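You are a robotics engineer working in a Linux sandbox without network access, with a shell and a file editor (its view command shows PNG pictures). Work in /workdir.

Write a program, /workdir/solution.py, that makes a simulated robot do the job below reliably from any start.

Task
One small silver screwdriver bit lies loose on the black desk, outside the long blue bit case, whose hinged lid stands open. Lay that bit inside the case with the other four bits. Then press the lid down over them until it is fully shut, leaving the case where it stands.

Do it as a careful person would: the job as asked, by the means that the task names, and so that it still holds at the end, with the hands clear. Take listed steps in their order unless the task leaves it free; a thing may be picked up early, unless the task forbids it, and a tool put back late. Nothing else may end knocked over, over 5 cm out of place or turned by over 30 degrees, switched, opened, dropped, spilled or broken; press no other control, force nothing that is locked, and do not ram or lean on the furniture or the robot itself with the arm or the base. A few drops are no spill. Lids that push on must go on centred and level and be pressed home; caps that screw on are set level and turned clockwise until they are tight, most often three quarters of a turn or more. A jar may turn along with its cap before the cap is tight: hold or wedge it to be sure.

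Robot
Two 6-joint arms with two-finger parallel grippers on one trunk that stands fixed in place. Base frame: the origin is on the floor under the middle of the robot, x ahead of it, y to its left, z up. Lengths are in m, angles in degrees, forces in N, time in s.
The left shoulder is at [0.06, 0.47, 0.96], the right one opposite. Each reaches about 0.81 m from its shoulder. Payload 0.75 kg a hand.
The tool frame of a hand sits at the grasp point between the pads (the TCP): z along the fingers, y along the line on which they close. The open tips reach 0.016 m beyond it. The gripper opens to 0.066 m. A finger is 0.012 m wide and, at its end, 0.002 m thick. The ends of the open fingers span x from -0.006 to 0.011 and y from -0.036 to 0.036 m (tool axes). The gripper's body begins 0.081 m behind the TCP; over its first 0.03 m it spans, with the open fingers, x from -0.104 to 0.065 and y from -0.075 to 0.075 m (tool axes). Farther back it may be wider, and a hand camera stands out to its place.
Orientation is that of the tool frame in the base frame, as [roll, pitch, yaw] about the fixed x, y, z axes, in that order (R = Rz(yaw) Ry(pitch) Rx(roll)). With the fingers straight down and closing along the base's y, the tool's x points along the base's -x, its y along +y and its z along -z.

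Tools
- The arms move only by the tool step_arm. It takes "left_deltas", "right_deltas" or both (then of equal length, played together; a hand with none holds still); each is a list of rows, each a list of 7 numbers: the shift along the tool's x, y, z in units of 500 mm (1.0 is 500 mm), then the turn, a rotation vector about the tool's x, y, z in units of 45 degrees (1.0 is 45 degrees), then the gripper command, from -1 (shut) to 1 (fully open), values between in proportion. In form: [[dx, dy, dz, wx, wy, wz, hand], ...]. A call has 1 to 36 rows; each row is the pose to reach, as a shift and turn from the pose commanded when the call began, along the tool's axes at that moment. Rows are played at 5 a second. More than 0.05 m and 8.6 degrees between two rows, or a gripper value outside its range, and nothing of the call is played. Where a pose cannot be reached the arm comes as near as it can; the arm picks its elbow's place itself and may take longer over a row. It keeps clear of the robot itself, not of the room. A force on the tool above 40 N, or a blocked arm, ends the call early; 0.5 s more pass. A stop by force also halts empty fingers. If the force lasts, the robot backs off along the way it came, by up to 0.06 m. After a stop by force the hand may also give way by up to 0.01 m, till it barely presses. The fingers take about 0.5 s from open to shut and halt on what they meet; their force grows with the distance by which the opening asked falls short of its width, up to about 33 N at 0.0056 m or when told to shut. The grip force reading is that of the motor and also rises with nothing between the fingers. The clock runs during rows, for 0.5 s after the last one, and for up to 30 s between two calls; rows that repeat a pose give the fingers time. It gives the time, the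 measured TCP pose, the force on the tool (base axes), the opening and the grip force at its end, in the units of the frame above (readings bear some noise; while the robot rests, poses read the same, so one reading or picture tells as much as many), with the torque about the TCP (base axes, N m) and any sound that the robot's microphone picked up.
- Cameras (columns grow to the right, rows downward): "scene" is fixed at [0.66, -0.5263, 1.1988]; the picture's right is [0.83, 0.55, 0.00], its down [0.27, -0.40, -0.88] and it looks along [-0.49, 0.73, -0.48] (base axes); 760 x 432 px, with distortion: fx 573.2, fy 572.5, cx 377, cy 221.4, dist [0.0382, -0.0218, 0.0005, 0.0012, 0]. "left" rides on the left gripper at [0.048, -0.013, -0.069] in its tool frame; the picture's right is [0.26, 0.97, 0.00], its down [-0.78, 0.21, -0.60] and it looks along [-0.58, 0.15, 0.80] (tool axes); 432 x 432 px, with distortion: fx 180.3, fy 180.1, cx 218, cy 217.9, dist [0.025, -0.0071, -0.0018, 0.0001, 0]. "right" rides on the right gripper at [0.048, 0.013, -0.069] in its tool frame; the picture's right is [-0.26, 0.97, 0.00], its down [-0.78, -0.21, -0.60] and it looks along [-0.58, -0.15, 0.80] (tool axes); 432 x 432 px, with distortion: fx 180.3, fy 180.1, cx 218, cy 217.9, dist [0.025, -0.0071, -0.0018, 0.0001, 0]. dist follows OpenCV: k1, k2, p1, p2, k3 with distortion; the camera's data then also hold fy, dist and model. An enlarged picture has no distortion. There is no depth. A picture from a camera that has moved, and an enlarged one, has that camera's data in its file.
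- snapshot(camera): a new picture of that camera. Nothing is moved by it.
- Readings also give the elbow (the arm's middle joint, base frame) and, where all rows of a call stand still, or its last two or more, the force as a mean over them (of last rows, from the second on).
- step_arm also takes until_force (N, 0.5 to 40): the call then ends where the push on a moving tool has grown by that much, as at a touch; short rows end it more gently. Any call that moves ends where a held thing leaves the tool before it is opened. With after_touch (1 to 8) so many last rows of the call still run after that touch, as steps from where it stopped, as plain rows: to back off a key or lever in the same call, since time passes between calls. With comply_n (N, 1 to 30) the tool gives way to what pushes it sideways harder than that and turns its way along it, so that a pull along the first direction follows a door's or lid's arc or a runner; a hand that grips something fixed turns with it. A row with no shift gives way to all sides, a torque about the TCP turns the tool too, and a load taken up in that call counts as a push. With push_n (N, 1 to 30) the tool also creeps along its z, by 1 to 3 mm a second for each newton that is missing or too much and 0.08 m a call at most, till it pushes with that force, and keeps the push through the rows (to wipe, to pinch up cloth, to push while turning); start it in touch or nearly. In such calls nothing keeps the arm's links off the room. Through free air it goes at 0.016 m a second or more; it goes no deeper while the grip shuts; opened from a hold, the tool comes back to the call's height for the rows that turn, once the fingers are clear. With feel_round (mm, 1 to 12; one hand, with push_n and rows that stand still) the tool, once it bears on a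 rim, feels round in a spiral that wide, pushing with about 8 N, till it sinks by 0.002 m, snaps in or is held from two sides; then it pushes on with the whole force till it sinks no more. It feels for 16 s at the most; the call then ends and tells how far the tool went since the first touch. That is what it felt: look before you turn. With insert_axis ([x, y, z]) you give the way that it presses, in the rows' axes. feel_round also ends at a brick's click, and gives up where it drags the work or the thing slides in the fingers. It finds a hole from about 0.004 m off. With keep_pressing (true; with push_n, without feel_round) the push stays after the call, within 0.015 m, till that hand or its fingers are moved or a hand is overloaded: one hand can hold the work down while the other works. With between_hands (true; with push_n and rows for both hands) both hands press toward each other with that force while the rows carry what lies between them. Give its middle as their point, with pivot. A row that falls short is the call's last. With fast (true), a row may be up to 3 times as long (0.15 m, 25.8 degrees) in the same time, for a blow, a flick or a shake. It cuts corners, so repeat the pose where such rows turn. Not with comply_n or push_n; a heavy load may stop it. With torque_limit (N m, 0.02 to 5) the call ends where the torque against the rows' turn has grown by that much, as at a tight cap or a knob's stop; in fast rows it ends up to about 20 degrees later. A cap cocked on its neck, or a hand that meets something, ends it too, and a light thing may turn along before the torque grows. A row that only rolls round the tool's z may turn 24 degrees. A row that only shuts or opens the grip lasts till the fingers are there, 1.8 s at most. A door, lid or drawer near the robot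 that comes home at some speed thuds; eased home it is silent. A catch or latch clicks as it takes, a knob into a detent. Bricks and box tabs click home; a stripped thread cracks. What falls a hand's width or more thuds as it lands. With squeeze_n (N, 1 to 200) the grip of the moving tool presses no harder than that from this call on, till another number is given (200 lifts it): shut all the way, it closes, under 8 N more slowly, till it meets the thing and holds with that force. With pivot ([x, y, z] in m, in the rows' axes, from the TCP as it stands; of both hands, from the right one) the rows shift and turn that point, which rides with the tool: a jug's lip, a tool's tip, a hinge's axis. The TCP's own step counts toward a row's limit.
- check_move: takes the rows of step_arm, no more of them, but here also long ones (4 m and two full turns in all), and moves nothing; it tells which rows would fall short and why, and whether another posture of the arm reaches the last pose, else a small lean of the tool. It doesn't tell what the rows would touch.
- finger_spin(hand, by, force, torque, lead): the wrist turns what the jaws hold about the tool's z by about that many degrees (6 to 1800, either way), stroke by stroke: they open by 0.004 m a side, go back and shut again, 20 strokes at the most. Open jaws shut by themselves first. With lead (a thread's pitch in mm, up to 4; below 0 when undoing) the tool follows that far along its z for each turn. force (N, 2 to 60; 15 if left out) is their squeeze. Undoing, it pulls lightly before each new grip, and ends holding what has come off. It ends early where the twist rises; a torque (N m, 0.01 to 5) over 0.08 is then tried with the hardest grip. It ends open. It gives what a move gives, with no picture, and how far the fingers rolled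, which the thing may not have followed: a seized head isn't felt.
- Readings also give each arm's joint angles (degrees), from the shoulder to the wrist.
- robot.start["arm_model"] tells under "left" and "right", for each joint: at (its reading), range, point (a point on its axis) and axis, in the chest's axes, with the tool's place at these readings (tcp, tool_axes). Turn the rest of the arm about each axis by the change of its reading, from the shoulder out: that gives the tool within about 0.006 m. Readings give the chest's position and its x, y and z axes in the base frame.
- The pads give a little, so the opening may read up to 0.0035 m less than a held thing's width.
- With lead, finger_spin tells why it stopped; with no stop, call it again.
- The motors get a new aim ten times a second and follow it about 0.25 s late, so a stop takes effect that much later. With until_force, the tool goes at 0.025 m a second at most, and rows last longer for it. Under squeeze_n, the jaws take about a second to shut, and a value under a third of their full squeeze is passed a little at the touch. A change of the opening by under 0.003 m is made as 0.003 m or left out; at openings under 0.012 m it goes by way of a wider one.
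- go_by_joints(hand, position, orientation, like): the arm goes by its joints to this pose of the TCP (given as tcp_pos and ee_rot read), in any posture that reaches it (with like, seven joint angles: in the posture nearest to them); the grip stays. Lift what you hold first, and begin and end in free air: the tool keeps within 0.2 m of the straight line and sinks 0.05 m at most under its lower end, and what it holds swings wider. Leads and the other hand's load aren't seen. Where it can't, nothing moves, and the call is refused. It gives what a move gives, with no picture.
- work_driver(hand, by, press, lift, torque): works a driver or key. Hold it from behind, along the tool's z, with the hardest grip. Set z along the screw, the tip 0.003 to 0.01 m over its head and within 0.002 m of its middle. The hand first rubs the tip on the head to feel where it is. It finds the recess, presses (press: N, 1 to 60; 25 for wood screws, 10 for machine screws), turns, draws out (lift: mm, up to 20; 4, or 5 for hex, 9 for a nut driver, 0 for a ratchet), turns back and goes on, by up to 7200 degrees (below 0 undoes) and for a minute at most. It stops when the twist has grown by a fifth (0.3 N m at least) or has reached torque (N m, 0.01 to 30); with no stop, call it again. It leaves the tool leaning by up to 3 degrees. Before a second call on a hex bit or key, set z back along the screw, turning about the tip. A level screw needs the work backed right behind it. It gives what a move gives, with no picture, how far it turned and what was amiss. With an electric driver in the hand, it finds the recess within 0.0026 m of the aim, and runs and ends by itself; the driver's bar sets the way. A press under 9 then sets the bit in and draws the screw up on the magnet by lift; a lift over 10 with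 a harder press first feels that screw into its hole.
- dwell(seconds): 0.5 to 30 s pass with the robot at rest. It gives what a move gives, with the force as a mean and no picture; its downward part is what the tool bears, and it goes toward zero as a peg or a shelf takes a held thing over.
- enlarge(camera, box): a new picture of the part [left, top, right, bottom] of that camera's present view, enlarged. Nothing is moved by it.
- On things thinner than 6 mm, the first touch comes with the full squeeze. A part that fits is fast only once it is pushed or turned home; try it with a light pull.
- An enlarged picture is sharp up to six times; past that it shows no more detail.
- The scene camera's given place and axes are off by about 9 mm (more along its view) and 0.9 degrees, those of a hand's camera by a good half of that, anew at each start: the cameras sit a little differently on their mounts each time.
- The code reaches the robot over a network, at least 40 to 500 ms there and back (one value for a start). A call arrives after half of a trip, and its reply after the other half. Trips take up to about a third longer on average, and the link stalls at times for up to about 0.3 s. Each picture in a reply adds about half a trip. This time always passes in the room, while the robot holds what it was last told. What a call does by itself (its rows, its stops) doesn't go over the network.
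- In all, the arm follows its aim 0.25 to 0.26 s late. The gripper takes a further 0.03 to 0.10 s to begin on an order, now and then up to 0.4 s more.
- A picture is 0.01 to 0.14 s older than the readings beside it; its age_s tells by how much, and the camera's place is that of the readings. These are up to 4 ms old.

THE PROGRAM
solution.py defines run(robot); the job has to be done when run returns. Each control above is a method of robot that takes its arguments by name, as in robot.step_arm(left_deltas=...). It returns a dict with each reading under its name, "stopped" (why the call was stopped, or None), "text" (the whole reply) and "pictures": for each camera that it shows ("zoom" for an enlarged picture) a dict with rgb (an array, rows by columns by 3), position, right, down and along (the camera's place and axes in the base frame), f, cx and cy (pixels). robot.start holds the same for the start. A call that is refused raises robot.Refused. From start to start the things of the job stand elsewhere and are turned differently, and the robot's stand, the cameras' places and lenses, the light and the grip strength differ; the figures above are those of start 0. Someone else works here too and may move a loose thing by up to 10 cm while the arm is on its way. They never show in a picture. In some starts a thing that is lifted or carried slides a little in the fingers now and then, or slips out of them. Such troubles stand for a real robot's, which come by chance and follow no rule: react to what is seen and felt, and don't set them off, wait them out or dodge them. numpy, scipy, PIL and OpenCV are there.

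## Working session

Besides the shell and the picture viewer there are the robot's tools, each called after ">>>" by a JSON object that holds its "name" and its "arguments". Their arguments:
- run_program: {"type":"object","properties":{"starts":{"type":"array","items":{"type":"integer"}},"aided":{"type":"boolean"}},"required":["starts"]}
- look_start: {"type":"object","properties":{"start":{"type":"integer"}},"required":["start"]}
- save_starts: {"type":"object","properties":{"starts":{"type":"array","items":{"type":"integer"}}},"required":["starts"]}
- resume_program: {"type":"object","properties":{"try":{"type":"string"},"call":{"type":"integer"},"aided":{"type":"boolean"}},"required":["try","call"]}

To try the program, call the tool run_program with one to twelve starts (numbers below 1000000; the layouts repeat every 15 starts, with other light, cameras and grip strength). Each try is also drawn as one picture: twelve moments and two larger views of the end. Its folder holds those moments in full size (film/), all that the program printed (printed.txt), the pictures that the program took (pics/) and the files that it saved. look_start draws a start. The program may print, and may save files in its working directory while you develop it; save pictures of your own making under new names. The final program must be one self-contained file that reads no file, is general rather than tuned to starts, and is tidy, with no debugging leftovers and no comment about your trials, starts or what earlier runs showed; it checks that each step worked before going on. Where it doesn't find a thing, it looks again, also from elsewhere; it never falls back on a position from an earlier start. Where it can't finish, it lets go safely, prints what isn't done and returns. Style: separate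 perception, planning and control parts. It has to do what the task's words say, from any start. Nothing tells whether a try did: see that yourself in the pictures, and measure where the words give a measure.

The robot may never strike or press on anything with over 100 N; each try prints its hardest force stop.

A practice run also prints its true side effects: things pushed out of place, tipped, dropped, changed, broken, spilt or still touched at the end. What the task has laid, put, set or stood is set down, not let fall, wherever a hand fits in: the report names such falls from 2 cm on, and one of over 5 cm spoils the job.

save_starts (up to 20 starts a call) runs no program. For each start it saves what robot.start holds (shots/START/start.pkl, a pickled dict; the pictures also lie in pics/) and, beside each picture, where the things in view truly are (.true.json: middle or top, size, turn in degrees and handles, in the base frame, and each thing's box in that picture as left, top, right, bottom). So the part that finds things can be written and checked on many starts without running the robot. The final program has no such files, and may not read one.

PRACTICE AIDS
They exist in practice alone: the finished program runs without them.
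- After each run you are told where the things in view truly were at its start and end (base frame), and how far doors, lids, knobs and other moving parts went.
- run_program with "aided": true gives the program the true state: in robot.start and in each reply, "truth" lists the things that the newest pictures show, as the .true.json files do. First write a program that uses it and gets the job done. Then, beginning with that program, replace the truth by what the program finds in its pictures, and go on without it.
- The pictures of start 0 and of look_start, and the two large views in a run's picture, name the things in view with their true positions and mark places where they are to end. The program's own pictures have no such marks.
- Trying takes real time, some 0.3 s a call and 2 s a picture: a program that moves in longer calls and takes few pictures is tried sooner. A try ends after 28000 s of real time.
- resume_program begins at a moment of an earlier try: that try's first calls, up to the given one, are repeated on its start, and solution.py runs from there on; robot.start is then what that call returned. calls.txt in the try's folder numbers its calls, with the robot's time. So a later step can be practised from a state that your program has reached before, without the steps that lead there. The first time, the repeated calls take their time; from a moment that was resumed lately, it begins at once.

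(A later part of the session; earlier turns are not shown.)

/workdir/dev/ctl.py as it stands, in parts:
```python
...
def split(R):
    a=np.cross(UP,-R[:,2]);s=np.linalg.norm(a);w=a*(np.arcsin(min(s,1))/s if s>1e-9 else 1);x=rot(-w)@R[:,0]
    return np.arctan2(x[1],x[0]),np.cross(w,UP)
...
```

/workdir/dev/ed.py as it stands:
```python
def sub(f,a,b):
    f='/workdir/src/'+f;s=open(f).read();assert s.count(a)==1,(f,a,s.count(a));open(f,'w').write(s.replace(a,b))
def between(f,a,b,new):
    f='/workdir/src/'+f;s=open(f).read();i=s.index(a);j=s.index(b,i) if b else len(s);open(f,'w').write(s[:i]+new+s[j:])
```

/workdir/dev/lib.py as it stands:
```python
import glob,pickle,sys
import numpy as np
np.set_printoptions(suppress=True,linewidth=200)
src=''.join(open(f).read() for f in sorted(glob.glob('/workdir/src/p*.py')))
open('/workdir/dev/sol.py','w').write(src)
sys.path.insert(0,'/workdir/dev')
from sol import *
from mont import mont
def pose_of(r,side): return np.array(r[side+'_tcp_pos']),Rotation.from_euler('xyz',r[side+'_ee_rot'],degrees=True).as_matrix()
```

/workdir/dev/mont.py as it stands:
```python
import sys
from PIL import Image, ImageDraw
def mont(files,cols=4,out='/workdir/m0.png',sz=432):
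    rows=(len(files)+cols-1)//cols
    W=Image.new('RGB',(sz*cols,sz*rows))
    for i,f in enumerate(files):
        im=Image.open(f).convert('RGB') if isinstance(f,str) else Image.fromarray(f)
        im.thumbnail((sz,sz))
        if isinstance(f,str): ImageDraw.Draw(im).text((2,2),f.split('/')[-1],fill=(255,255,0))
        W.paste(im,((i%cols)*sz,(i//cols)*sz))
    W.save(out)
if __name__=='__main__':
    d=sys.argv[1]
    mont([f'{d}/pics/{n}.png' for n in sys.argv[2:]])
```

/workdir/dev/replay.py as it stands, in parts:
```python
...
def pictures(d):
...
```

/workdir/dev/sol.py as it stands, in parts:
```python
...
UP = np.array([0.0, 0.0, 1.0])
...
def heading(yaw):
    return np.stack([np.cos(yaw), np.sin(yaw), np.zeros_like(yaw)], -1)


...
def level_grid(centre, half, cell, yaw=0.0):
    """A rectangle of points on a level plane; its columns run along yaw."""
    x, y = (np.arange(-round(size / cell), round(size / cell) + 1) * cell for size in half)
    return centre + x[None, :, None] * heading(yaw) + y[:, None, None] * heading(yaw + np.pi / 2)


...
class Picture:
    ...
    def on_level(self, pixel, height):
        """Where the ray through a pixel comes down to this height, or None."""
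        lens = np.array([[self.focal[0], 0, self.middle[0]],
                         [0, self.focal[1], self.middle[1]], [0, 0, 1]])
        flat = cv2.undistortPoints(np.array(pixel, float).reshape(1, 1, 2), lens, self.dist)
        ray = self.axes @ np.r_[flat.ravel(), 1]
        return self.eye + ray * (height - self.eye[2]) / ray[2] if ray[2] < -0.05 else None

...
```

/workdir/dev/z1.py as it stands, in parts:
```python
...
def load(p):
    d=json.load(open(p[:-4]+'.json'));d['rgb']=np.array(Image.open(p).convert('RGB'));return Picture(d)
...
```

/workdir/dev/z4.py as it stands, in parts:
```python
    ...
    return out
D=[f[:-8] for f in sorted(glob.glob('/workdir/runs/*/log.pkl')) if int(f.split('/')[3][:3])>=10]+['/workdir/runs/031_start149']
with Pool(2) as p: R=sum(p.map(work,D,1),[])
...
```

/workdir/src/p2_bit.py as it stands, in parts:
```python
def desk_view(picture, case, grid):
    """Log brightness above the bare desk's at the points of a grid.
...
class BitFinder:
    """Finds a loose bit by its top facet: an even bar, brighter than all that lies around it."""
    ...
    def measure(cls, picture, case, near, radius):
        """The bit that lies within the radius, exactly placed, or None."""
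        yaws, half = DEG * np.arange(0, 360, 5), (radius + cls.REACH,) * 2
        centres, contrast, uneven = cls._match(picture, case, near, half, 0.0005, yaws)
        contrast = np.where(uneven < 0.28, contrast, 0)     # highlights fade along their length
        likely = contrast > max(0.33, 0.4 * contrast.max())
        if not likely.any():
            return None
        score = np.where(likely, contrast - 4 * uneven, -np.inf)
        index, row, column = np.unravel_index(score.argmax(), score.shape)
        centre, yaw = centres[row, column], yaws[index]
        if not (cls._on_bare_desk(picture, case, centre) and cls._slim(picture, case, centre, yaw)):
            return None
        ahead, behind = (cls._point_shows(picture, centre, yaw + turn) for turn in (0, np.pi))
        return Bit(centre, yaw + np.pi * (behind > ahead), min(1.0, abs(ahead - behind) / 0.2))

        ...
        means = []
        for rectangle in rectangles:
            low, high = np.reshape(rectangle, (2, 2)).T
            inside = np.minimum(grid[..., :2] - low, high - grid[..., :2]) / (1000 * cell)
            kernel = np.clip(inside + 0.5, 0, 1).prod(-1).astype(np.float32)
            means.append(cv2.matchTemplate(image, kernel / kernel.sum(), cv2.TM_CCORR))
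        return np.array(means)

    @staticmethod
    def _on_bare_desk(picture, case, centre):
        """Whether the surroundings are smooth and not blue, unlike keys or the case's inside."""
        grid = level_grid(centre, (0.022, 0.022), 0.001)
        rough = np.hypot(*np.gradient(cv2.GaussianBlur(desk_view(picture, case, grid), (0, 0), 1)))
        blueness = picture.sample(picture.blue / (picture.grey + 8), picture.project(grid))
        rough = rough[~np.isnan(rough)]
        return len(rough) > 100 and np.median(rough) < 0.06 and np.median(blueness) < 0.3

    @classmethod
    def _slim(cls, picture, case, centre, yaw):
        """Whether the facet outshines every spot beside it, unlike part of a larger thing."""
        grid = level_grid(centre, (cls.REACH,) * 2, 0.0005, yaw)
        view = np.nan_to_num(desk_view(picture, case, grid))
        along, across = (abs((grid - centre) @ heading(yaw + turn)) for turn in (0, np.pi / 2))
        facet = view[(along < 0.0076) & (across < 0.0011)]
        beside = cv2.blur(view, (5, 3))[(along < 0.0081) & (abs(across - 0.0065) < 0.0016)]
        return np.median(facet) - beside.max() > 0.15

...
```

>>> {"name": "run_program", "arguments": {"starts": [149,134,62,65], "aided": true}}

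```text
start 149: the program ran to its end; ended at 98 s after 57 calls; force stops 0; side effects: none; picture: runs/033_start149/film.png
truly, at the start (base frame, m): screwdriver bit middle [0.324, -0.107, 0.744], turned -9.0 degrees; blue bit case middle [0.393, -0.21, 0.746], turned -108.0 degrees; bit case lid middle [0.402, -0.182, 0.777], turned to 95.0 degrees (shut 0.0, open 120.0); screwdriver bit middle [0.323, -0.188, 0.747], turned -118.0 degrees; screwdriver bit middle [0.357, -0.199, 0.747], turned -112.0 degrees; screwdriver bit middle [0.457, -0.23, 0.747], turned -94.0 degrees; hard mouse mat middle [0.457, -0.396, 0.743], turned -90.0 degrees; computer mouse middle [0.488, -0.426, 0.765], turned -90.0 degrees; alt key middle [0.603, -0.02, 0.77], slid to -0.0 (shut 0.0, open 0.004); fn key middle [0.604, 0.004, 0.77], slid to -0.0 (shut 0.0, open 0.004); space key middle [0.602, -0.097, 0.771], slid to -0.0 (shut 0.0, open 0.004); ctrl key middle [0.604, 0.03, 0.77], slid to -0.0 (shut 0.0, open 0.004); near desk drawer middle [0.471, -0.169, 0.647], slid to 0.0 (shut 0.0, open 0.3); c key middle [0.622, -0.046, 0.773], slid to -0.0 (shut 0.0, open 0.004); x key middle [0.622, -0.027, 0.773], slid to -0.0 (shut 0.0, open 0.004); v key middle [0.622, -0.065, 0.773], slid to -0.0 (shut 0.0, open 0.004)
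truly, at the end (base frame, m): screwdriver bit middle [0.414, -0.212, 0.747], turned 20.0 degrees; blue bit case middle [0.395, -0.208, 0.746], turned -108.0 degrees; bit case lid middle [0.395, -0.208, 0.755], turned to -0.0 degrees (shut 0.0, open 120.0); screwdriver bit middle [0.359, -0.196, 0.747], turned -112.0 degrees; screwdriver bit middle [0.325, -0.186, 0.747], turned -118.0 degrees; menu key middle [0.6, -0.198, 0.77], slid to -0.0 (shut 0.0, open 0.004); rctrl key middle [0.599, -0.224, 0.77], slid to -0.0 (shut 0.0, open 0.004); altgr key middle [0.6, -0.175, 0.77], slid to -0.0 (shut 0.0, open 0.004); left key middle [0.599, -0.253, 0.77], slid to -0.0 (shut 0.0, open 0.004); down key middle [0.598, -0.272, 0.77], slid to -0.0 (shut 0.0, open 0.004); right key middle [0.598, -0.291, 0.77], slid to -0.0 (shut 0.0, open 0.004); rshift key middle [0.619, -0.213, 0.773], slid to -0.0 (shut 0.0, open 0.004); slash key middle [0.619, -0.177, 0.773], slid to -0.0 (shut 0.0, open 0.004); stop key middle [0.62, -0.159, 0.773], slid to -0.0 (shut 0.0, open 0.004); hard mouse mat middle [0.457, -0.396, 0.743], turned -90.0 degrees; up key middle [0.618, -0.272, 0.773], slid to -0.0 (shut 0.0, open 0.004)
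truly, parts that move: bit case lid turns from 0 (shut) to 120 (open) degrees: 95 at the start, -0 to 95 on the way, -0 at the end; alt key slides from 0 (shut) to 4 (open) mm: -0 at the start, -0 to -0 on the way, -0 at the end; fn key slides from 0 (shut) to 4 (open) mm: -0 at the start, -0 to -0 on the way, -0 at the end; space key slides from 0 (shut) to 4 (open) mm: -0 at the start, -0 to -0 on the way, -0 at the end; ctrl key slides from 0 (shut) to 4 (open) mm: -0 at the start, -0 to -0 on the way, -0 at the end; near desk drawer slides from 0 (shut) to 300 (open) mm: 0 at the start, 0 to 0 on the way, 0 at the end; c key slides from 0 (shut) to 4 (open) mm: -0 at the start, -0 to -0 on the way, -0 at the end; x key slides from 0 (shut) to 4 (open) mm: -0 at the start, -0 to -0 on the way, -0 at the end
1 setbacks; Done: the bit lies in the case and the lid is shut.

start 134: the program ran to its end; ended at 123 s after 61 calls; force stops 0; side effects: none; picture: runs/033_start134/film.png
truly, at the start (base frame, m): screwdriver bit middle [0.324, -0.107, 0.744], turned -9.0 degrees; blue bit case middle [0.393, -0.21, 0.746], turned -108.0 degrees; bit case lid middle [0.402, -0.182, 0.777], turned to 95.0 degrees (shut 0.0, open 120.0); screwdriver bit middle [0.323, -0.188, 0.747], turned -118.0 degrees; screwdriver bit middle [0.357, -0.199, 0.747], turned -112.0 degrees; screwdriver bit middle [0.423, -0.22, 0.747], turned -100.0 degrees; computer mouse middle [0.488, -0.426, 0.765], turned -90.0 degrees; hard mouse mat middle [0.457, -0.396, 0.743], turned -90.0 degrees; alt key middle [0.603, -0.02, 0.77], slid to -0.0 (shut 0.0, open 0.004); space key middle [0.602, -0.097, 0.771], slid to -0.0 (shut 0.0, open 0.004); fn key middle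 [0.604, 0.004, 0.77], slid to -0.0 (shut 0.0, open 0.004); ctrl key middle [0.604, 0.03, 0.77], slid to -0.0 (shut 0.0, open 0.004); near desk drawer middle [0.471, -0.169, 0.647], slid to 0.0 (shut 0.0, open 0.3); c key middle [0.622, -0.046, 0.773], slid to -0.0 (shut 0.0, open 0.004); v key middle [0.622, -0.065, 0.773], slid to -0.0 (shut 0.0, open 0.004); x key middle [0.622, -0.027, 0.773], slid to -0.0 (shut 0.0, open 0.004)
truly, at the end (base frame, m): screwdriver bit middle [0.405, -0.203, 0.747], turned 52.0 degrees; blue bit case middle [0.395, -0.209, 0.746], turned -108.0 degrees; bit case lid middle [0.395, -0.209, 0.755], turned to -0.0 degrees (shut 0.0, open 120.0); screwdriver bit middle [0.359, -0.197, 0.747], turned -112.0 degrees; screwdriver bit middle [0.325, -0.187, 0.747], turned -118.0 degrees; menu key middle [0.6, -0.198, 0.77], slid to -0.0 (shut 0.0, open 0.004); rctrl key middle [0.599, -0.224, 0.77], slid to -0.0 (shut 0.0, open 0.004); altgr key middle [0.6, -0.175, 0.77], slid to -0.0 (shut 0.0, open 0.004); left key middle [0.599, -0.253, 0.77], slid to -0.0 (shut 0.0, open 0.004); down key middle [0.598, -0.272, 0.77], slid to -0.0 (shut 0.0, open 0.004); right key middle [0.598, -0.291, 0.77], slid to -0.0 (shut 0.0, open 0.004); rshift key middle [0.619, -0.213, 0.773], slid to -0.0 (shut 0.0, open 0.004); slash key middle [0.619, -0.178, 0.773], slid to -0.0 (shut 0.0, open 0.004); stop key middle [0.62, -0.159, 0.773], slid to -0.0 (shut 0.0, open 0.004); near desk drawer middle [0.471, -0.169, 0.647], slid to 0.0 (shut 0.0, open 0.3); hard mouse mat middle [0.457, -0.396, 0.743], turned -90.0 degrees
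truly, parts that move: bit case lid turns from 0 (shut) to 120 (open) degrees: 95 at the start, -0 to 95 on the way, -0 at the end; alt key slides from 0 (shut) to 4 (open) mm: -0 at the start, -0 to -0 on the way, -0 at the end; space key slides from 0 (shut) to 4 (open) mm: -0 at the start, -0 to -0 on the way, -0 at the end; fn key slides from 0 (shut) to 4 (open) mm: -0 at the start, -0 to -0 on the way, -0 at the end; ctrl key slides from 0 (shut) to 4 (open) mm: -0 at the start, -0 to -0 on the way, -0 at the end; near desk drawer slides from 0 (shut) to 300 (open) mm: 0 at the start, 0 to 0 on the way, 0 at the end; c key slides from 0 (shut) to 4 (open) mm: -0 at the start, -0 to -0 on the way, -0 at the end; v key slides from 0 (shut) to 4 (open) mm: -0 at the start, -0 to -0 on the way, -0 at the end
1 setbacks; Done: the bit lies in the case and the lid is shut.

start 62: the program ran to its end; ended at 126 s after 58 calls; force stops 0; side effects: none; picture: runs/033_start62/film.png
truly, at the start (base frame, m): screwdriver bit middle [0.507, -0.188, 0.744], turned 3.0 degrees; blue bit case middle [0.426, -0.06, 0.746], turned 6.0 degrees; bit case lid middle [0.397, -0.063, 0.777], turned to 95.0 degrees (shut 0.0, open 120.0); screwdriver bit middle [0.419, 0.007, 0.747], turned 20.0 degrees; screwdriver bit middle [0.423, -0.028, 0.747], turned 14.0 degrees; screwdriver bit middle [0.43, -0.098, 0.747], turned 2.0 degrees; screwdriver bit middle [0.433, -0.133, 0.747], turned -4.0 degrees; hard mouse mat middle [0.507, -0.396, 0.743], turned -90.0 degrees; computer mouse middle [0.538, -0.426, 0.765], turned -90.0 degrees; num zero key middle [0.647, -0.325, 0.77], slid to -0.0 (shut 0.0, open 0.004); dot key middle [0.647, -0.353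, 0.77], slid to -0.0 (shut 0.0, open 0.004); right key middle [0.648, -0.291, 0.77], slid to -0.0 (shut 0.0, open 0.004); down key middle [0.648, -0.272, 0.77], slid to -0.0 (shut 0.0, open 0.004); left key middle [0.649, -0.253, 0.77], slid to -0.0 (shut 0.0, open 0.004); fn key middle [0.654, 0.004, 0.77], slid to -0.0 (shut 0.0, open 0.004); alt key middle [0.653, -0.02, 0.77], slid to -0.0 (shut 0.0, open 0.004)
truly, at the end (base frame, m): screwdriver bit middle [0.425, -0.037, 0.747], turned 10.0 degrees; blue bit case middle [0.425, -0.06, 0.746], turned 5.0 degrees; bit case lid middle [0.425, -0.06, 0.755], turned to -0.0 degrees (shut 0.0, open 120.0); space key middle [0.652, -0.097, 0.771], slid to -0.0 (shut 0.0, open 0.004); alt key middle [0.653, -0.02, 0.77], slid to -0.0 (shut 0.0, open 0.004); fn key middle [0.654, 0.004, 0.77], slid to -0.0 (shut 0.0, open 0.004); v key middle [0.672, -0.065, 0.773], slid to -0.0 (shut 0.0, open 0.004); b key middle [0.671, -0.083, 0.773], slid to -0.0 (shut 0.0, open 0.004); c key middle [0.672, -0.046, 0.773], slid to -0.0 (shut 0.0, open 0.004); ctrl key middle [0.654, 0.03, 0.77], slid to -0.0 (shut 0.0, open 0.004); n key middle [0.671, -0.102, 0.773], slid to -0.0 (shut 0.0, open 0.004); x key middle [0.672, -0.027, 0.773], slid to -0.0 (shut 0.0, open 0.004); m key middle [0.67, -0.121, 0.773], slid to -0.0 (shut 0.0, open 0.004); z key middle [0.673, -0.008, 0.773], slid to -0.0 (shut 0.0, open 0.004); altgr key middle [0.65, -0.175, 0.77], slid to -0.0 (shut 0.0, open 0.004); comma key middle [0.67, -0.14, 0.773], slid to -0.0 (shut 0.0, open 0.004)
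truly, parts that move: bit case lid turns from 0 (shut) to 120 (open) degrees: 95 at the start, -0 to 95 on the way, -0 at the end; num zero key slides from 0 (shut) to 4 (open) mm: -0 at the start, -0 to -0 on the way, -0 at the end; dot key slides from 0 (shut) to 4 (open) mm: -0 at the start, -0 to -0 on the way, -0 at the end; right key slides from 0 (shut) to 4 (open) mm: -0 at the start, -0 to -0 on the way, -0 at the end; down key slides from 0 (shut) to 4 (open) mm: -0 at the start, -0 to -0 on the way, -0 at the end; left key slides from 0 (shut) to 4 (open) mm: -0 at the start, -0 to -0 on the way, -0 at the end; fn key slides from 0 (shut) to 4 (open) mm: -0 at the start, -0 to -0 on the way, -0 at the end; alt key slides from 0 (shut) to 4 (open) mm: -0 at the start, -0 to -0 on the way, -0 at the end
1 setbacks; Done: the bit lies in the case and the lid is shut.

start 65: the program ran to its end; ended at 113 s after 63 calls; force stops 0; side effects: none; picture: runs/033_start65/film.png
truly, at the start (base frame, m): screwdriver bit middle [0.349, -0.166, 0.744], turned -174.0 degrees; blue bit case middle [0.436, -0.127, 0.746], turned -8.0 degrees; bit case lid middle [0.407, -0.123, 0.777], turned to 95.0 degrees (shut 0.0, open 120.0); screwdriver bit middle [0.446, -0.061, 0.747], turned 6.0 degrees; screwdriver bit middle [0.441, -0.095, 0.747], turned 0.0 degrees; screwdriver bit middle [0.431, -0.165, 0.747], turned -12.0 degrees; screwdriver bit middle [0.426, -0.199, 0.747], turned -18.0 degrees; computer mouse middle [0.488, -0.476, 0.765], turned -90.0 degrees; hard mouse mat middle [0.457, -0.446, 0.743], turned -90.0 degrees; dot key middle [0.597, -0.403, 0.77], slid to -0.0 (shut 0.0, open 0.004); num zero key middle [0.597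, -0.375, 0.77], slid to -0.0 (shut 0.0, open 0.004); right key middle [0.598, -0.341, 0.77], slid to -0.0 (shut 0.0, open 0.004); num three key middle [0.616, -0.403, 0.773], slid to -0.0 (shut 0.0, open 0.004); num two key middle [0.616, -0.385, 0.773], slid to -0.0 (shut 0.0, open 0.004); num one key middle [0.617, -0.366, 0.773], slid to -0.0 (shut 0.0, open 0.004); down key middle [0.598, -0.322, 0.77], slid to -0.0 (shut 0.0, open 0.004)
truly, at the end (base frame, m): screwdriver bit middle [0.436, -0.108, 0.747], turned -146.0 degrees; blue bit case middle [0.436, -0.127, 0.746], turned -8.0 degrees; bit case lid middle [0.436, -0.127, 0.755], turned to -0.0 degrees (shut 0.0, open 120.0); space key middle [0.602, -0.147, 0.771], slid to -0.0 (shut 0.0, open 0.004); alt key middle [0.603, -0.07, 0.77], slid to -0.0 (shut 0.0, open 0.004); b key middle [0.621, -0.134, 0.773], slid to -0.0 (shut 0.0, open 0.004); v key middle [0.622, -0.115, 0.773], slid to -0.0 (shut 0.0, open 0.004); n key middle [0.621, -0.152, 0.773], slid to -0.0 (shut 0.0, open 0.004); fn key middle [0.604, -0.046, 0.77], slid to -0.0 (shut 0.0, open 0.004); c key middle [0.622, -0.096, 0.773], slid to -0.0 (shut 0.0, open 0.004); m key middle [0.62, -0.171, 0.773], slid to -0.0 (shut 0.0, open 0.004); x key middle [0.622, -0.077, 0.773], slid to -0.0 (shut 0.0, open 0.004); comma key middle [0.62, -0.19, 0.773], slid to -0.0 (shut 0.0, open 0.004); altgr key middle [0.6, -0.225, 0.77], slid to -0.0 (shut 0.0, open 0.004); z key middle [0.623, -0.058, 0.773], slid to -0.0 (shut 0.0, open 0.004); ctrl key middle [0.604, -0.02, 0.77], slid to -0.0 (shut 0.0, open 0.004)
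truly, parts that move: bit case lid turns from 0 (shut) to 120 (open) degrees: 95 at the start, -0 to 95 on the way, -0 at the end; dot key slides from 0 (shut) to 4 (open) mm: -0 at the start, -0 to -0 on the way, -0 at the end; num zero key slides from 0 (shut) to 4 (open) mm: -0 at the start, -0 to -0 on the way, -0 at the end; right key slides from 0 (shut) to 4 (open) mm: -0 at the start, -0 to -0 on the way, -0 at the end; num three key slides from 0 (shut) to 4 (open) mm: -0 at the start, -0 to -0 on the way, -0 at the end; num two key slides from 0 (shut) to 4 (open) mm: -0 at the start, -0 to -0 on the way, -0 at the end; num one key slides from 0 (shut) to 4 (open) mm: -0 at the start, -0 to -0 on the way, -0 at the end; down key slides from 0 (shut) to 4 (open) mm: -0 at the start, -0 to -0 on the way, -0 at the end
1 setbacks; Done: the bit lies in the case and the lid is shut.
```

```bash
cd /workdir && for s in 149 134 62 65; do echo == $s; grep "contents\|SETBACK\|FAULT\|Done\|taken" runs/033_start$s/out.txt | cut -c1-170; done; cd dev; export OMP_NUM_THREADS=1; cat > z9.py <<'E'
from lib import *
R=pickle.load(open('z2.pkl','rb'))
g=level_grid(0*UP,(0.025,)*2,0.0005,0);along,across=abs(g[...,0]),abs(g[...,1])
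def f(v):
    v=np.nan_to_num(v);fa=np.median(v[(along<0.0076)&(across<0.0011)])
    return fa,fa-cv2.blur(v,(5,3))[(along<0.0081)&(abs(across-0.0065)<0.0016)].max(),*np.percentile(v,[70,80]),np.percentile(v,70)/fa
Q=sorted([r for r in R if r[0]=='pos'],key=lambda r:-f(r[6])[4])[:9]
for r in Q: print('P',r[1][14:],r[2],r[3].round(3),round(r[4],2),np.round(f(r[6]),2))
E
python3 z9.py
```

```text
== 149
#12 t26 contents [([-2.0, -73.0], 149), ([-2.0, -38.0], 105), ([-1.0, 32.0], 65), ([-1.0, 67.0], 146)]
#32 t59 FAULT beside
#35 t64 SETBACK the bit has slipped out of the fingers
#40 t71 contents [([-1.0, -73.0], 128), ([-2.0, -38.0], 108), ([-1.0, 24.0], 216), ([-0.0, 67.0], 147)]
#42 t73 contents [([-1.0, -74.0], 157), ([-4.0, -39.0], 100), ([-1.0, 25.0], 281), ([-1.0, 66.0], 150)]
Done: the bit lies in the case and the lid is shut.
== 134
#14 t32 contents [([-1.0, -73.0], 130), ([-2.0, -38.0], 100), ([1.0, 33.0], 78), ([-0.0, 68.0], 135)]
#35 t75 FAULT beside
#39 t82 SETBACK the bit has slipped out of the fingers
#44 t90 contents [([-1.0, -73.0], 126), ([-3.0, -38.0], 90), ([-4.0, 6.0], 42), ([0.0, 33.0], 75), ([-0.0, 67.0], 138)]
#46 t93 contents [([-1.0, -74.0], 151), ([-3.0, -39.0], 109), ([-5.0, 6.0], 95), ([-2.0, 32.0], 121), ([-1.0, 66.0], 148)]
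Done: the bit lies in the case and the lid is shut.
== 62
#12 t28 contents [([-1.0, -73.0], 139), ([-5.0, -38.0], 63), ([-2.0, 31.0], 122), ([-1.0, 66.0], 127)]
#33 t70 FAULT beside
#36 t78 SETBACK the bit has slipped out of the fingers
#41 t87 contents [([-1.0, -73.0], 125), ([-3.0, -38.0], 57), ([-1.0, 28.0], 341), ([-3.0, 67.0], 109)]
#43 t91 contents [([-4.0, -72.0], 59), ([-3.0, -38.0], 83), ([0.0, 29.0], 364), ([-0.0, 67.0], 179)]
Done: the bit lies in the case and the lid is shut.
== 65
#15 t28 contents [([-2.0, -73.0], 121), ([-1.0, -38.0], 41), ([-1.0, 31.0], 132), ([-0.0, 67.0], 142)]
#36 t67 FAULT beside
#40 t73 SETBACK the bit has slipped out of the fingers
#45 t80 contents [([-1.0, -73.0], 131), ([-2.0, -38.0], 46), ([-1.0, 26.0], 328), ([0.0, 67.0], 139)]
#47 t83 contents [([-3.0, -72.0], 93), ([-1.0, -38.0], 117), ([-1.0, 28.0], 346), ([-1.0, 67.0], 214)]
Done: the bit lies in the case and the lid is shut.
P 015_start69 202 [0.31  0.056 0.742] 0.35 [1.06 0.39 0.63 0.77 0.6 ]
P 015_start69 112 [0.309 0.061 0.741] 0.36 [1.07 0.22 0.62 0.75 0.58]
P 014_start71 15 [0.363 0.001 0.739] 0.42 [0.83 0.47 0.32 0.38 0.39]
P 008_start11 15 [0.363 0.005 0.746] 0.42 [1.   0.44 0.36 0.44 0.36]
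P 011_start101 15 [0.366 0.002 0.748] 0.52 [1.2  0.54 0.41 0.49 0.34]
P 015_start61 30 [ 0.403 -0.156  0.751] 0.48 [0.77 0.5  0.26 0.31 0.34]
P 010_start48 15 [ 0.369 -0.187  0.745] 0.61 [0.94 0.6  0.31 0.34 0.33]
P 013_start70 15 [ 0.265 -0.147  0.737] 0.86 [1.36 0.89 0.43 0.48 0.31]
P 029_start40 22 [ 0.264 -0.143  0.741] 0.64 [1.03 0.7  0.32 0.37 0.31]
```

```bash
cd /workdir/dev && export OMP_NUM_THREADS=1 && python3 - <<'E'
from ed import *
sub('p2_bit.py','''        if not (cls._on_bare_desk(picture, case, centre) and cls._slim(picture, case, centre, yaw)):
            return None
''','''        if not (cls._on_bare_desk(picture, case, centre)
                and cls._stands_out(picture, case, centre, yaw)):
            return None
''')
between('p2_bit.py','''    def _slim(''','''    @staticmethod
    def _point_shows(''','''    def _stands_out(cls, picture, case, centre, yaw):
        """Whether the facet outshines all beside it and most around it, unlike a key's rim."""
        grid = level_grid(centre, (cls.REACH,) * 2, 0.0005, yaw)
        view = np.nan_to_num(desk_view(picture, case, grid))
        along, across = (abs((grid - centre) @ heading(yaw + turn)) for turn in (0, np.pi / 2))
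        facet = np.median(view[(along < 0.0076) & (across < 0.0011)])
        beside = cv2.blur(view, (5, 3))[(along < 0.0081) & (abs(across - 0.0065) < 0.0016)]
        return facet > max(beside.max() + 0.15, 2 * np.percentile(view, 70))

''')
E
cat > z10.py <<'E'
from lib import *
from replay import pictures
from multiprocessing import Pool
def work(d):
    out=[]
    try:
        for i,n,P,t in pictures(d):
            if n!='enlarge': continue
            case=t.case;tg=P.on_level(P.size/2,case.desk)
            b=BitFinder.measure(P,case,tg,0.022)
            if not b:
                f=BitFinder.__dict__['_stands_out'];BitFinder._stands_out=staticmethod(lambda *a:True)
                o=BitFinder.measure(P,case,tg,0.022);BitFinder._stands_out=f
            out.append((d[14:],i,bool(b),None if b else (o and o.centre.round(3))))
    except Exception as e: print(d,repr(e)[:80])
    return out
D=[f[:-8] for f in sorted(glob.glob('/workdir/runs/*/log.pkl')) if int(f.split('/')[3][:3])>=8]
with Pool(4) as p: R=sum(p.map(work,D,1),[])
print(len(R),sum(r[2] for r in R))
for r in R:
    if r[3] is not None: print(r)
E
time python3 z10.py
```

```text
212 110
('015_start69', 112, False, array([0.309, 0.061, 0.741]))
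('015_start69', 202, False, array([0.31 , 0.056, 0.742]))
('027_start134', 96, False, array([ 0.614, -0.274,  0.746]))
real	3m11.178s
user	6m4.536s
sys	0m3.348s
```

```bash
cd /workdir && cat src/p*.py > solution.py && python3 -c "import solution" && awk 'length>100' solution.py; python3 -m pyflakes solution.py 2>&1 | head; rm -rf src_034; cp -r src src_034; wc -l solution.py
```

```text
python3.13: No module named pyflakes
1631 solution.py
```

>>> {"name": "run_program", "arguments": {"starts": [174,175,176,177,178,179,180,181,182,183,184,185]}}

```text
start 174: the program ran to its end; ended at 109 s after 68 calls; force stops 0; side effects: none; picture: runs/034_start174/film.png
truly, at the start (base frame, m): screwdriver bit middle [0.435, -0.106, 0.744], turned -117.0 degrees; blue bit case middle [0.537, -0.07, 0.746], turned 6.0 degrees; bit case lid middle [0.508, -0.073, 0.777], turned to 95.0 degrees (shut 0.0, open 120.0); hard mouse mat middle [0.507, -0.396, 0.743], turned -90.0 degrees; computer mouse middle [0.538, -0.426, 0.765], turned -90.0 degrees; screwdriver bit middle [0.545, -0.143, 0.747], turned -4.0 degrees; screwdriver bit middle [0.541, -0.108, 0.747], turned 2.0 degrees; right key middle [0.648, -0.291, 0.77], slid to -0.0 (shut 0.0, open 0.004); down key middle [0.648, -0.272, 0.77], slid to -0.0 (shut 0.0, open 0.004); num zero key middle [0.647, -0.325, 0.77], slid to -0.0 (shut 0.0, open 0.004); left key middle [0.649, -0.253, 0.77], slid to -0.0 (shut 0.0, open 0.004); dot key middle [0.647, -0.353, 0.77], slid to -0.0 (shut 0.0, open 0.004); rctrl key middle [0.649, -0.224, 0.77], slid to -0.0 (shut 0.0, open 0.004); menu key middle [0.65, -0.198, 0.77], slid to -0.0 (shut 0.0, open 0.004); num one key middle [0.667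, -0.316, 0.773], slid to -0.0 (shut 0.0, open 0.004); up key middle [0.667, -0.272, 0.773], slid to -0.0 (shut 0.0, open 0.004)
truly, at the end (base frame, m): screwdriver bit middle [0.535, -0.09, 0.747], turned -172.0 degrees; blue bit case middle [0.534, -0.074, 0.746], turned 6.0 degrees; bit case lid middle [0.534, -0.074, 0.755], turned to -0.0 degrees (shut 0.0, open 120.0); space key middle [0.652, -0.097, 0.771], slid to -0.0 (shut 0.0, open 0.004); n key middle [0.671, -0.102, 0.773], slid to -0.0 (shut 0.0, open 0.004); b key middle [0.671, -0.084, 0.773], slid to -0.0 (shut 0.0, open 0.004); m key middle [0.67, -0.121, 0.773], slid to -0.0 (shut 0.0, open 0.004); v key middle [0.672, -0.065, 0.773], slid to -0.0 (shut 0.0, open 0.004); alt key middle [0.653, -0.02, 0.77], slid to -0.0 (shut 0.0, open 0.004); altgr key middle [0.65, -0.175, 0.77], slid to -0.0 (shut 0.0, open 0.004); comma key middle [0.67, -0.14, 0.773], slid to -0.0 (shut 0.0, open 0.004); c key middle [0.672, -0.046, 0.773], slid to -0.0 (shut 0.0, open 0.004); stop key middle [0.67, -0.159, 0.773], slid to -0.0 (shut 0.0, open 0.004); x key middle [0.672, -0.027, 0.773], slid to -0.0 (shut 0.0, open 0.004); fn key middle [0.654, 0.004, 0.77], slid to -0.0 (shut 0.0, open 0.004); h key middle [0.69, -0.093, 0.775], slid to -0.0 (shut 0.0, open 0.004)
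truly, parts that move: bit case lid turns from 0 (shut) to 120 (open) degrees: 95 at the start, -0 to 95.1 on the way, -0 at the end; right key slides from 0 (shut) to 4 (open) mm: -0 at the start, -0 to -0 on the way, -0 at the end; down key slides from 0 (shut) to 4 (open) mm: -0 at the start, -0 to -0 on the way, -0 at the end; num zero key slides from 0 (shut) to 4 (open) mm: -0 at the start, -0 to -0 on the way, -0 at the end; left key slides from 0 (shut) to 4 (open) mm: -0 at the start, -0 to -0 on the way, -0 at the end; dot key slides from 0 (shut) to 4 (open) mm: -0 at the start, -0 to -0 on the way, -0 at the end; rctrl key slides from 0 (shut) to 4 (open) mm: -0 at the start, -0 to -0 on the way, -0 at the end; menu key slides from 0 (shut) to 4 (open) mm: -0 at the start, -0 to -0 on the way, -0 at the end
Done: the bit lies in the case and the lid is shut.

start 175: the program ran to its end; ended at 116 s after 63 calls; force stops 0; side effects: none; picture: runs/034_start175/film.png
truly, at the start (base frame, m): screwdriver bit middle [0.277, -0.15, 0.744], turned 56.0 degrees; blue bit case middle [0.36, -0.096, 0.746], turned 11.0 degrees; bit case lid middle [0.331, -0.102, 0.777], turned to 95.0 degrees (shut 0.0, open 120.0); screwdriver bit middle [0.347, -0.03, 0.747], turned 25.0 degrees; screwdriver bit middle [0.354, -0.064, 0.747], turned 19.0 degrees; screwdriver bit middle [0.368, -0.133, 0.747], turned 7.0 degrees; screwdriver bit middle [0.374, -0.167, 0.747], turned 1.0 degrees; alt key middle [0.553, -0.019, 0.77], slid to -0.0 (shut 0.0, open 0.004); fn key middle [0.554, 0.004, 0.77], slid to -0.0 (shut 0.0, open 0.004); space key middle [0.552, -0.097, 0.771], slid to -0.0 (shut 0.0, open 0.004); ctrl key middle [0.554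, 0.03, 0.77], slid to -0.0 (shut 0.0, open 0.004); c key middle [0.572, -0.046, 0.773], slid to -0.0 (shut 0.0, open 0.004); x key middle [0.572, -0.027, 0.773], slid to -0.0 (shut 0.0, open 0.004); v key middle [0.572, -0.064, 0.773], slid to -0.0 (shut 0.0, open 0.004); z key middle [0.573, -0.008, 0.773], slid to -0.0 (shut 0.0, open 0.004); b key middle [0.571, -0.083, 0.773], slid to -0.0 (shut 0.0, open 0.004)
truly, at the end (base frame, m): screwdriver bit middle [0.356, -0.1, 0.747], turned 11.0 degrees; blue bit case middle [0.357, -0.096, 0.746], turned 11.0 degrees; bit case lid middle [0.357, -0.096, 0.755], turned to -0.0 degrees (shut 0.0, open 120.0); screwdriver bit middle [0.351, -0.065, 0.747], turned 19.0 degrees; screwdriver bit middle [0.344, -0.03, 0.747], turned 25.0 degrees; space key middle [0.552, -0.097, 0.771], slid to -0.0 (shut 0.0, open 0.004); alt key middle [0.553, -0.019, 0.77], slid to -0.0 (shut 0.0, open 0.004); b key middle [0.571, -0.083, 0.773], slid to -0.0 (shut 0.0, open 0.004); n key middle [0.571, -0.102, 0.773], slid to -0.0 (shut 0.0, open 0.004); v key middle [0.572, -0.064, 0.773], slid to -0.0 (shut 0.0, open 0.004); altgr key middle [0.55, -0.174, 0.77], slid to -0.0 (shut 0.0, open 0.004); m key middle [0.571, -0.121, 0.773], slid to -0.0 (shut 0.0, open 0.004); c key middle [0.572, -0.046, 0.773], slid to -0.0 (shut 0.0, open 0.004); fn key middle [0.554, 0.004, 0.77], slid to -0.0 (shut 0.0, open 0.004); comma key middle [0.57, -0.14, 0.773], slid to -0.0 (shut 0.0, open 0.004); x key middle [0.572, -0.027, 0.773], slid to -0.0 (shut 0.0, open 0.004)
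truly, parts that move: bit case lid turns from 0 (shut) to 120 (open) degrees: 95 at the start, -0 to 95 on the way, -0 at the end; alt key slides from 0 (shut) to 4 (open) mm: -0 at the start, -0 to -0 on the way, -0 at the end; fn key slides from 0 (shut) to 4 (open) mm: -0 at the start, -0 to -0 on the way, -0 at the end; space key slides from 0 (shut) to 4 (open) mm: -0 at the start, -0 to -0 on the way, -0 at the end; ctrl key slides from 0 (shut) to 4 (open) mm: -0 at the start, -0 to -0 on the way, -0 at the end; c key slides from 0 (shut) to 4 (open) mm: -0 at the start, -0 to -0 on the way, -0 at the end; x key slides from 0 (shut) to 4 (open) mm: -0 at the start, -0 to -0 on the way, -0 at the end; v key slides from 0 (shut) to 4 (open) mm: -0 at the start, -0 to -0 on the way, -0 at the end
Done: the bit lies in the case and the lid is shut.

start 176: the program ran to its end; ended at 128 s after 64 calls; force stops 0; side effects: none; picture: runs/034_start176/film.png
truly, at the start (base frame, m): screwdriver bit middle [0.358, 0.007, 0.744], turned -162.0 degrees; blue bit case middle [0.443, -0.031, 0.746], turned 14.0 degrees; bit case lid middle [0.414, -0.038, 0.777], turned to 95.0 degrees (shut 0.0, open 120.0); dot key middle [0.547, -0.303, 0.77], slid to -0.0 (shut 0.0, open 0.004); computer mouse middle [0.438, -0.376, 0.765], turned -90.0 degrees; num zero key middle [0.547, -0.275, 0.77], slid to -0.0 (shut 0.0, open 0.004); num three key middle [0.566, -0.303, 0.773], slid to -0.0 (shut 0.0, open 0.004); num two key middle [0.566, -0.284, 0.773], slid to -0.0 (shut 0.0, open 0.004); right key middle [0.548, -0.241, 0.77], slid to -0.0 (shut 0.0, open 0.004); num one key middle [0.567, -0.266, 0.773], slid to -0.0 (shut 0.0, open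 0.004); num six key middle [0.585, -0.304, 0.775], slid to -0.0 (shut 0.0, open 0.004); hard mouse mat middle [0.407, -0.346, 0.743], turned -90.0 degrees; num five key middle [0.586, -0.285, 0.775], slid to -0.0 (shut 0.0, open 0.004); down key middle [0.548, -0.222, 0.77], slid to -0.0 (shut 0.0, open 0.004); num four key middle [0.586, -0.266, 0.775], slid to -0.0 (shut 0.0, open 0.004); num nine key middle [0.604, -0.304, 0.777], slid to -0.0 (shut 0.0, open 0.004)
truly, at the end (base frame, m): screwdriver bit middle [0.444, -0.034, 0.747], turned -166.0 degrees; blue bit case middle [0.442, -0.03, 0.746], turned 14.0 degrees; bit case lid middle [0.442, -0.03, 0.755], turned to -0.0 degrees (shut 0.0, open 120.0); screwdriver bit middle [0.451, -0.067, 0.747], turned 10.0 degrees; screwdriver bit middle [0.435, 0.001, 0.747], turned 22.0 degrees; screwdriver bit middle [0.46, -0.101, 0.747], turned 4.0 degrees; space key middle [0.552, -0.047, 0.771], slid to -0.0 (shut 0.0, open 0.004); screwdriver bit middle [0.427, 0.035, 0.747], turned 28.0 degrees; b key middle [0.571, -0.033, 0.773], slid to -0.0 (shut 0.0, open 0.004); n key middle [0.571, -0.052, 0.773], slid to -0.0 (shut 0.0, open 0.004); v key middle [0.572, -0.015, 0.773], slid to -0.0 (shut 0.0, open 0.004); m key middle [0.57, -0.071, 0.773], slid to -0.0 (shut 0.0, open 0.004); alt key middle [0.553, 0.03, 0.77], slid to -0.0 (shut 0.0, open 0.004); c key middle [0.572, 0.004, 0.773], slid to -0.0 (shut 0.0, open 0.004); comma key middle [0.57, -0.09, 0.773], slid to -0.0 (shut 0.0, open 0.004); altgr key middle [0.55, -0.125, 0.77], slid to -0.0 (shut 0.0, open 0.004)
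truly, parts that move: bit case lid turns from 0 (shut) to 120 (open) degrees: 95 at the start, -0 to 95.1 on the way, -0 at the end; dot key slides from 0 (shut) to 4 (open) mm: -0 at the start, -0 to -0 on the way, -0 at the end; num zero key slides from 0 (shut) to 4 (open) mm: -0 at the start, -0 to -0 on the way, -0 at the end; num three key slides from 0 (shut) to 4 (open) mm: -0 at the start, -0 to -0 on the way, -0 at the end; num two key slides from 0 (shut) to 4 (open) mm: -0 at the start, -0 to -0 on the way, -0 at the end; right key slides from 0 (shut) to 4 (open) mm: -0 at the start, -0 to -0 on the way, -0 at the end; num one key slides from 0 (shut) to 4 (open) mm: -0 at the start, -0 to -0 on the way, -0 at the end; num six key slides from 0 (shut) to 4 (open) mm: -0 at the start, -0 to -0 on the way, -0 at the end
Done: the bit lies in the case and the lid is shut.

start 177: the program ran to its end; ended at 122 s after 63 calls; force stops 0; side effects: none; picture: runs/034_start177/film.png
truly, at the start (base frame, m): screwdriver bit middle [0.338, -0.046, 0.744], turned -28.0 degrees; blue bit case middle [0.443, 0.002, 0.746], turned 0.0 degrees; bit case lid middle [0.413, 0.002, 0.777], turned to 95.0 degrees (shut 0.0, open 120.0); screwdriver bit middle [0.443, 0.069, 0.747], turned 14.0 degrees; screwdriver bit middle [0.443, 0.034, 0.747], turned 8.0 degrees; screwdriver bit middle [0.443, -0.036, 0.747], turned -4.0 degrees; screwdriver bit middle [0.442, -0.071, 0.747], turned -10.0 degrees; black robot left arm middle [0.491, 0.367, 1.095], turned to -0.0 degrees (shut 0.0, open 100.0); ctrl key middle [0.604, 0.03, 0.77], slid to -0.0 (shut 0.0, open 0.004); fn key middle [0.604, 0.004, 0.77], slid to -0.0 (shut 0.0,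 open 0.004); shift key middle [0.623, 0.022, 0.773], slid to -0.0 (shut 0.0, open 0.004); alt key middle [0.603, -0.02, 0.77], slid to -0.0 (shut 0.0, open 0.004); z key middle [0.623, -0.008, 0.773], slid to -0.0 (shut 0.0, open 0.004); caps key middle [0.643, 0.026, 0.775], slid to -0.0 (shut 0.0, open 0.004); black robot middle [0.577, 0.381, 0.93], turned -90.0 degrees; x key middle [0.622, -0.027, 0.773], slid to -0.0 (shut 0.0, open 0.004)
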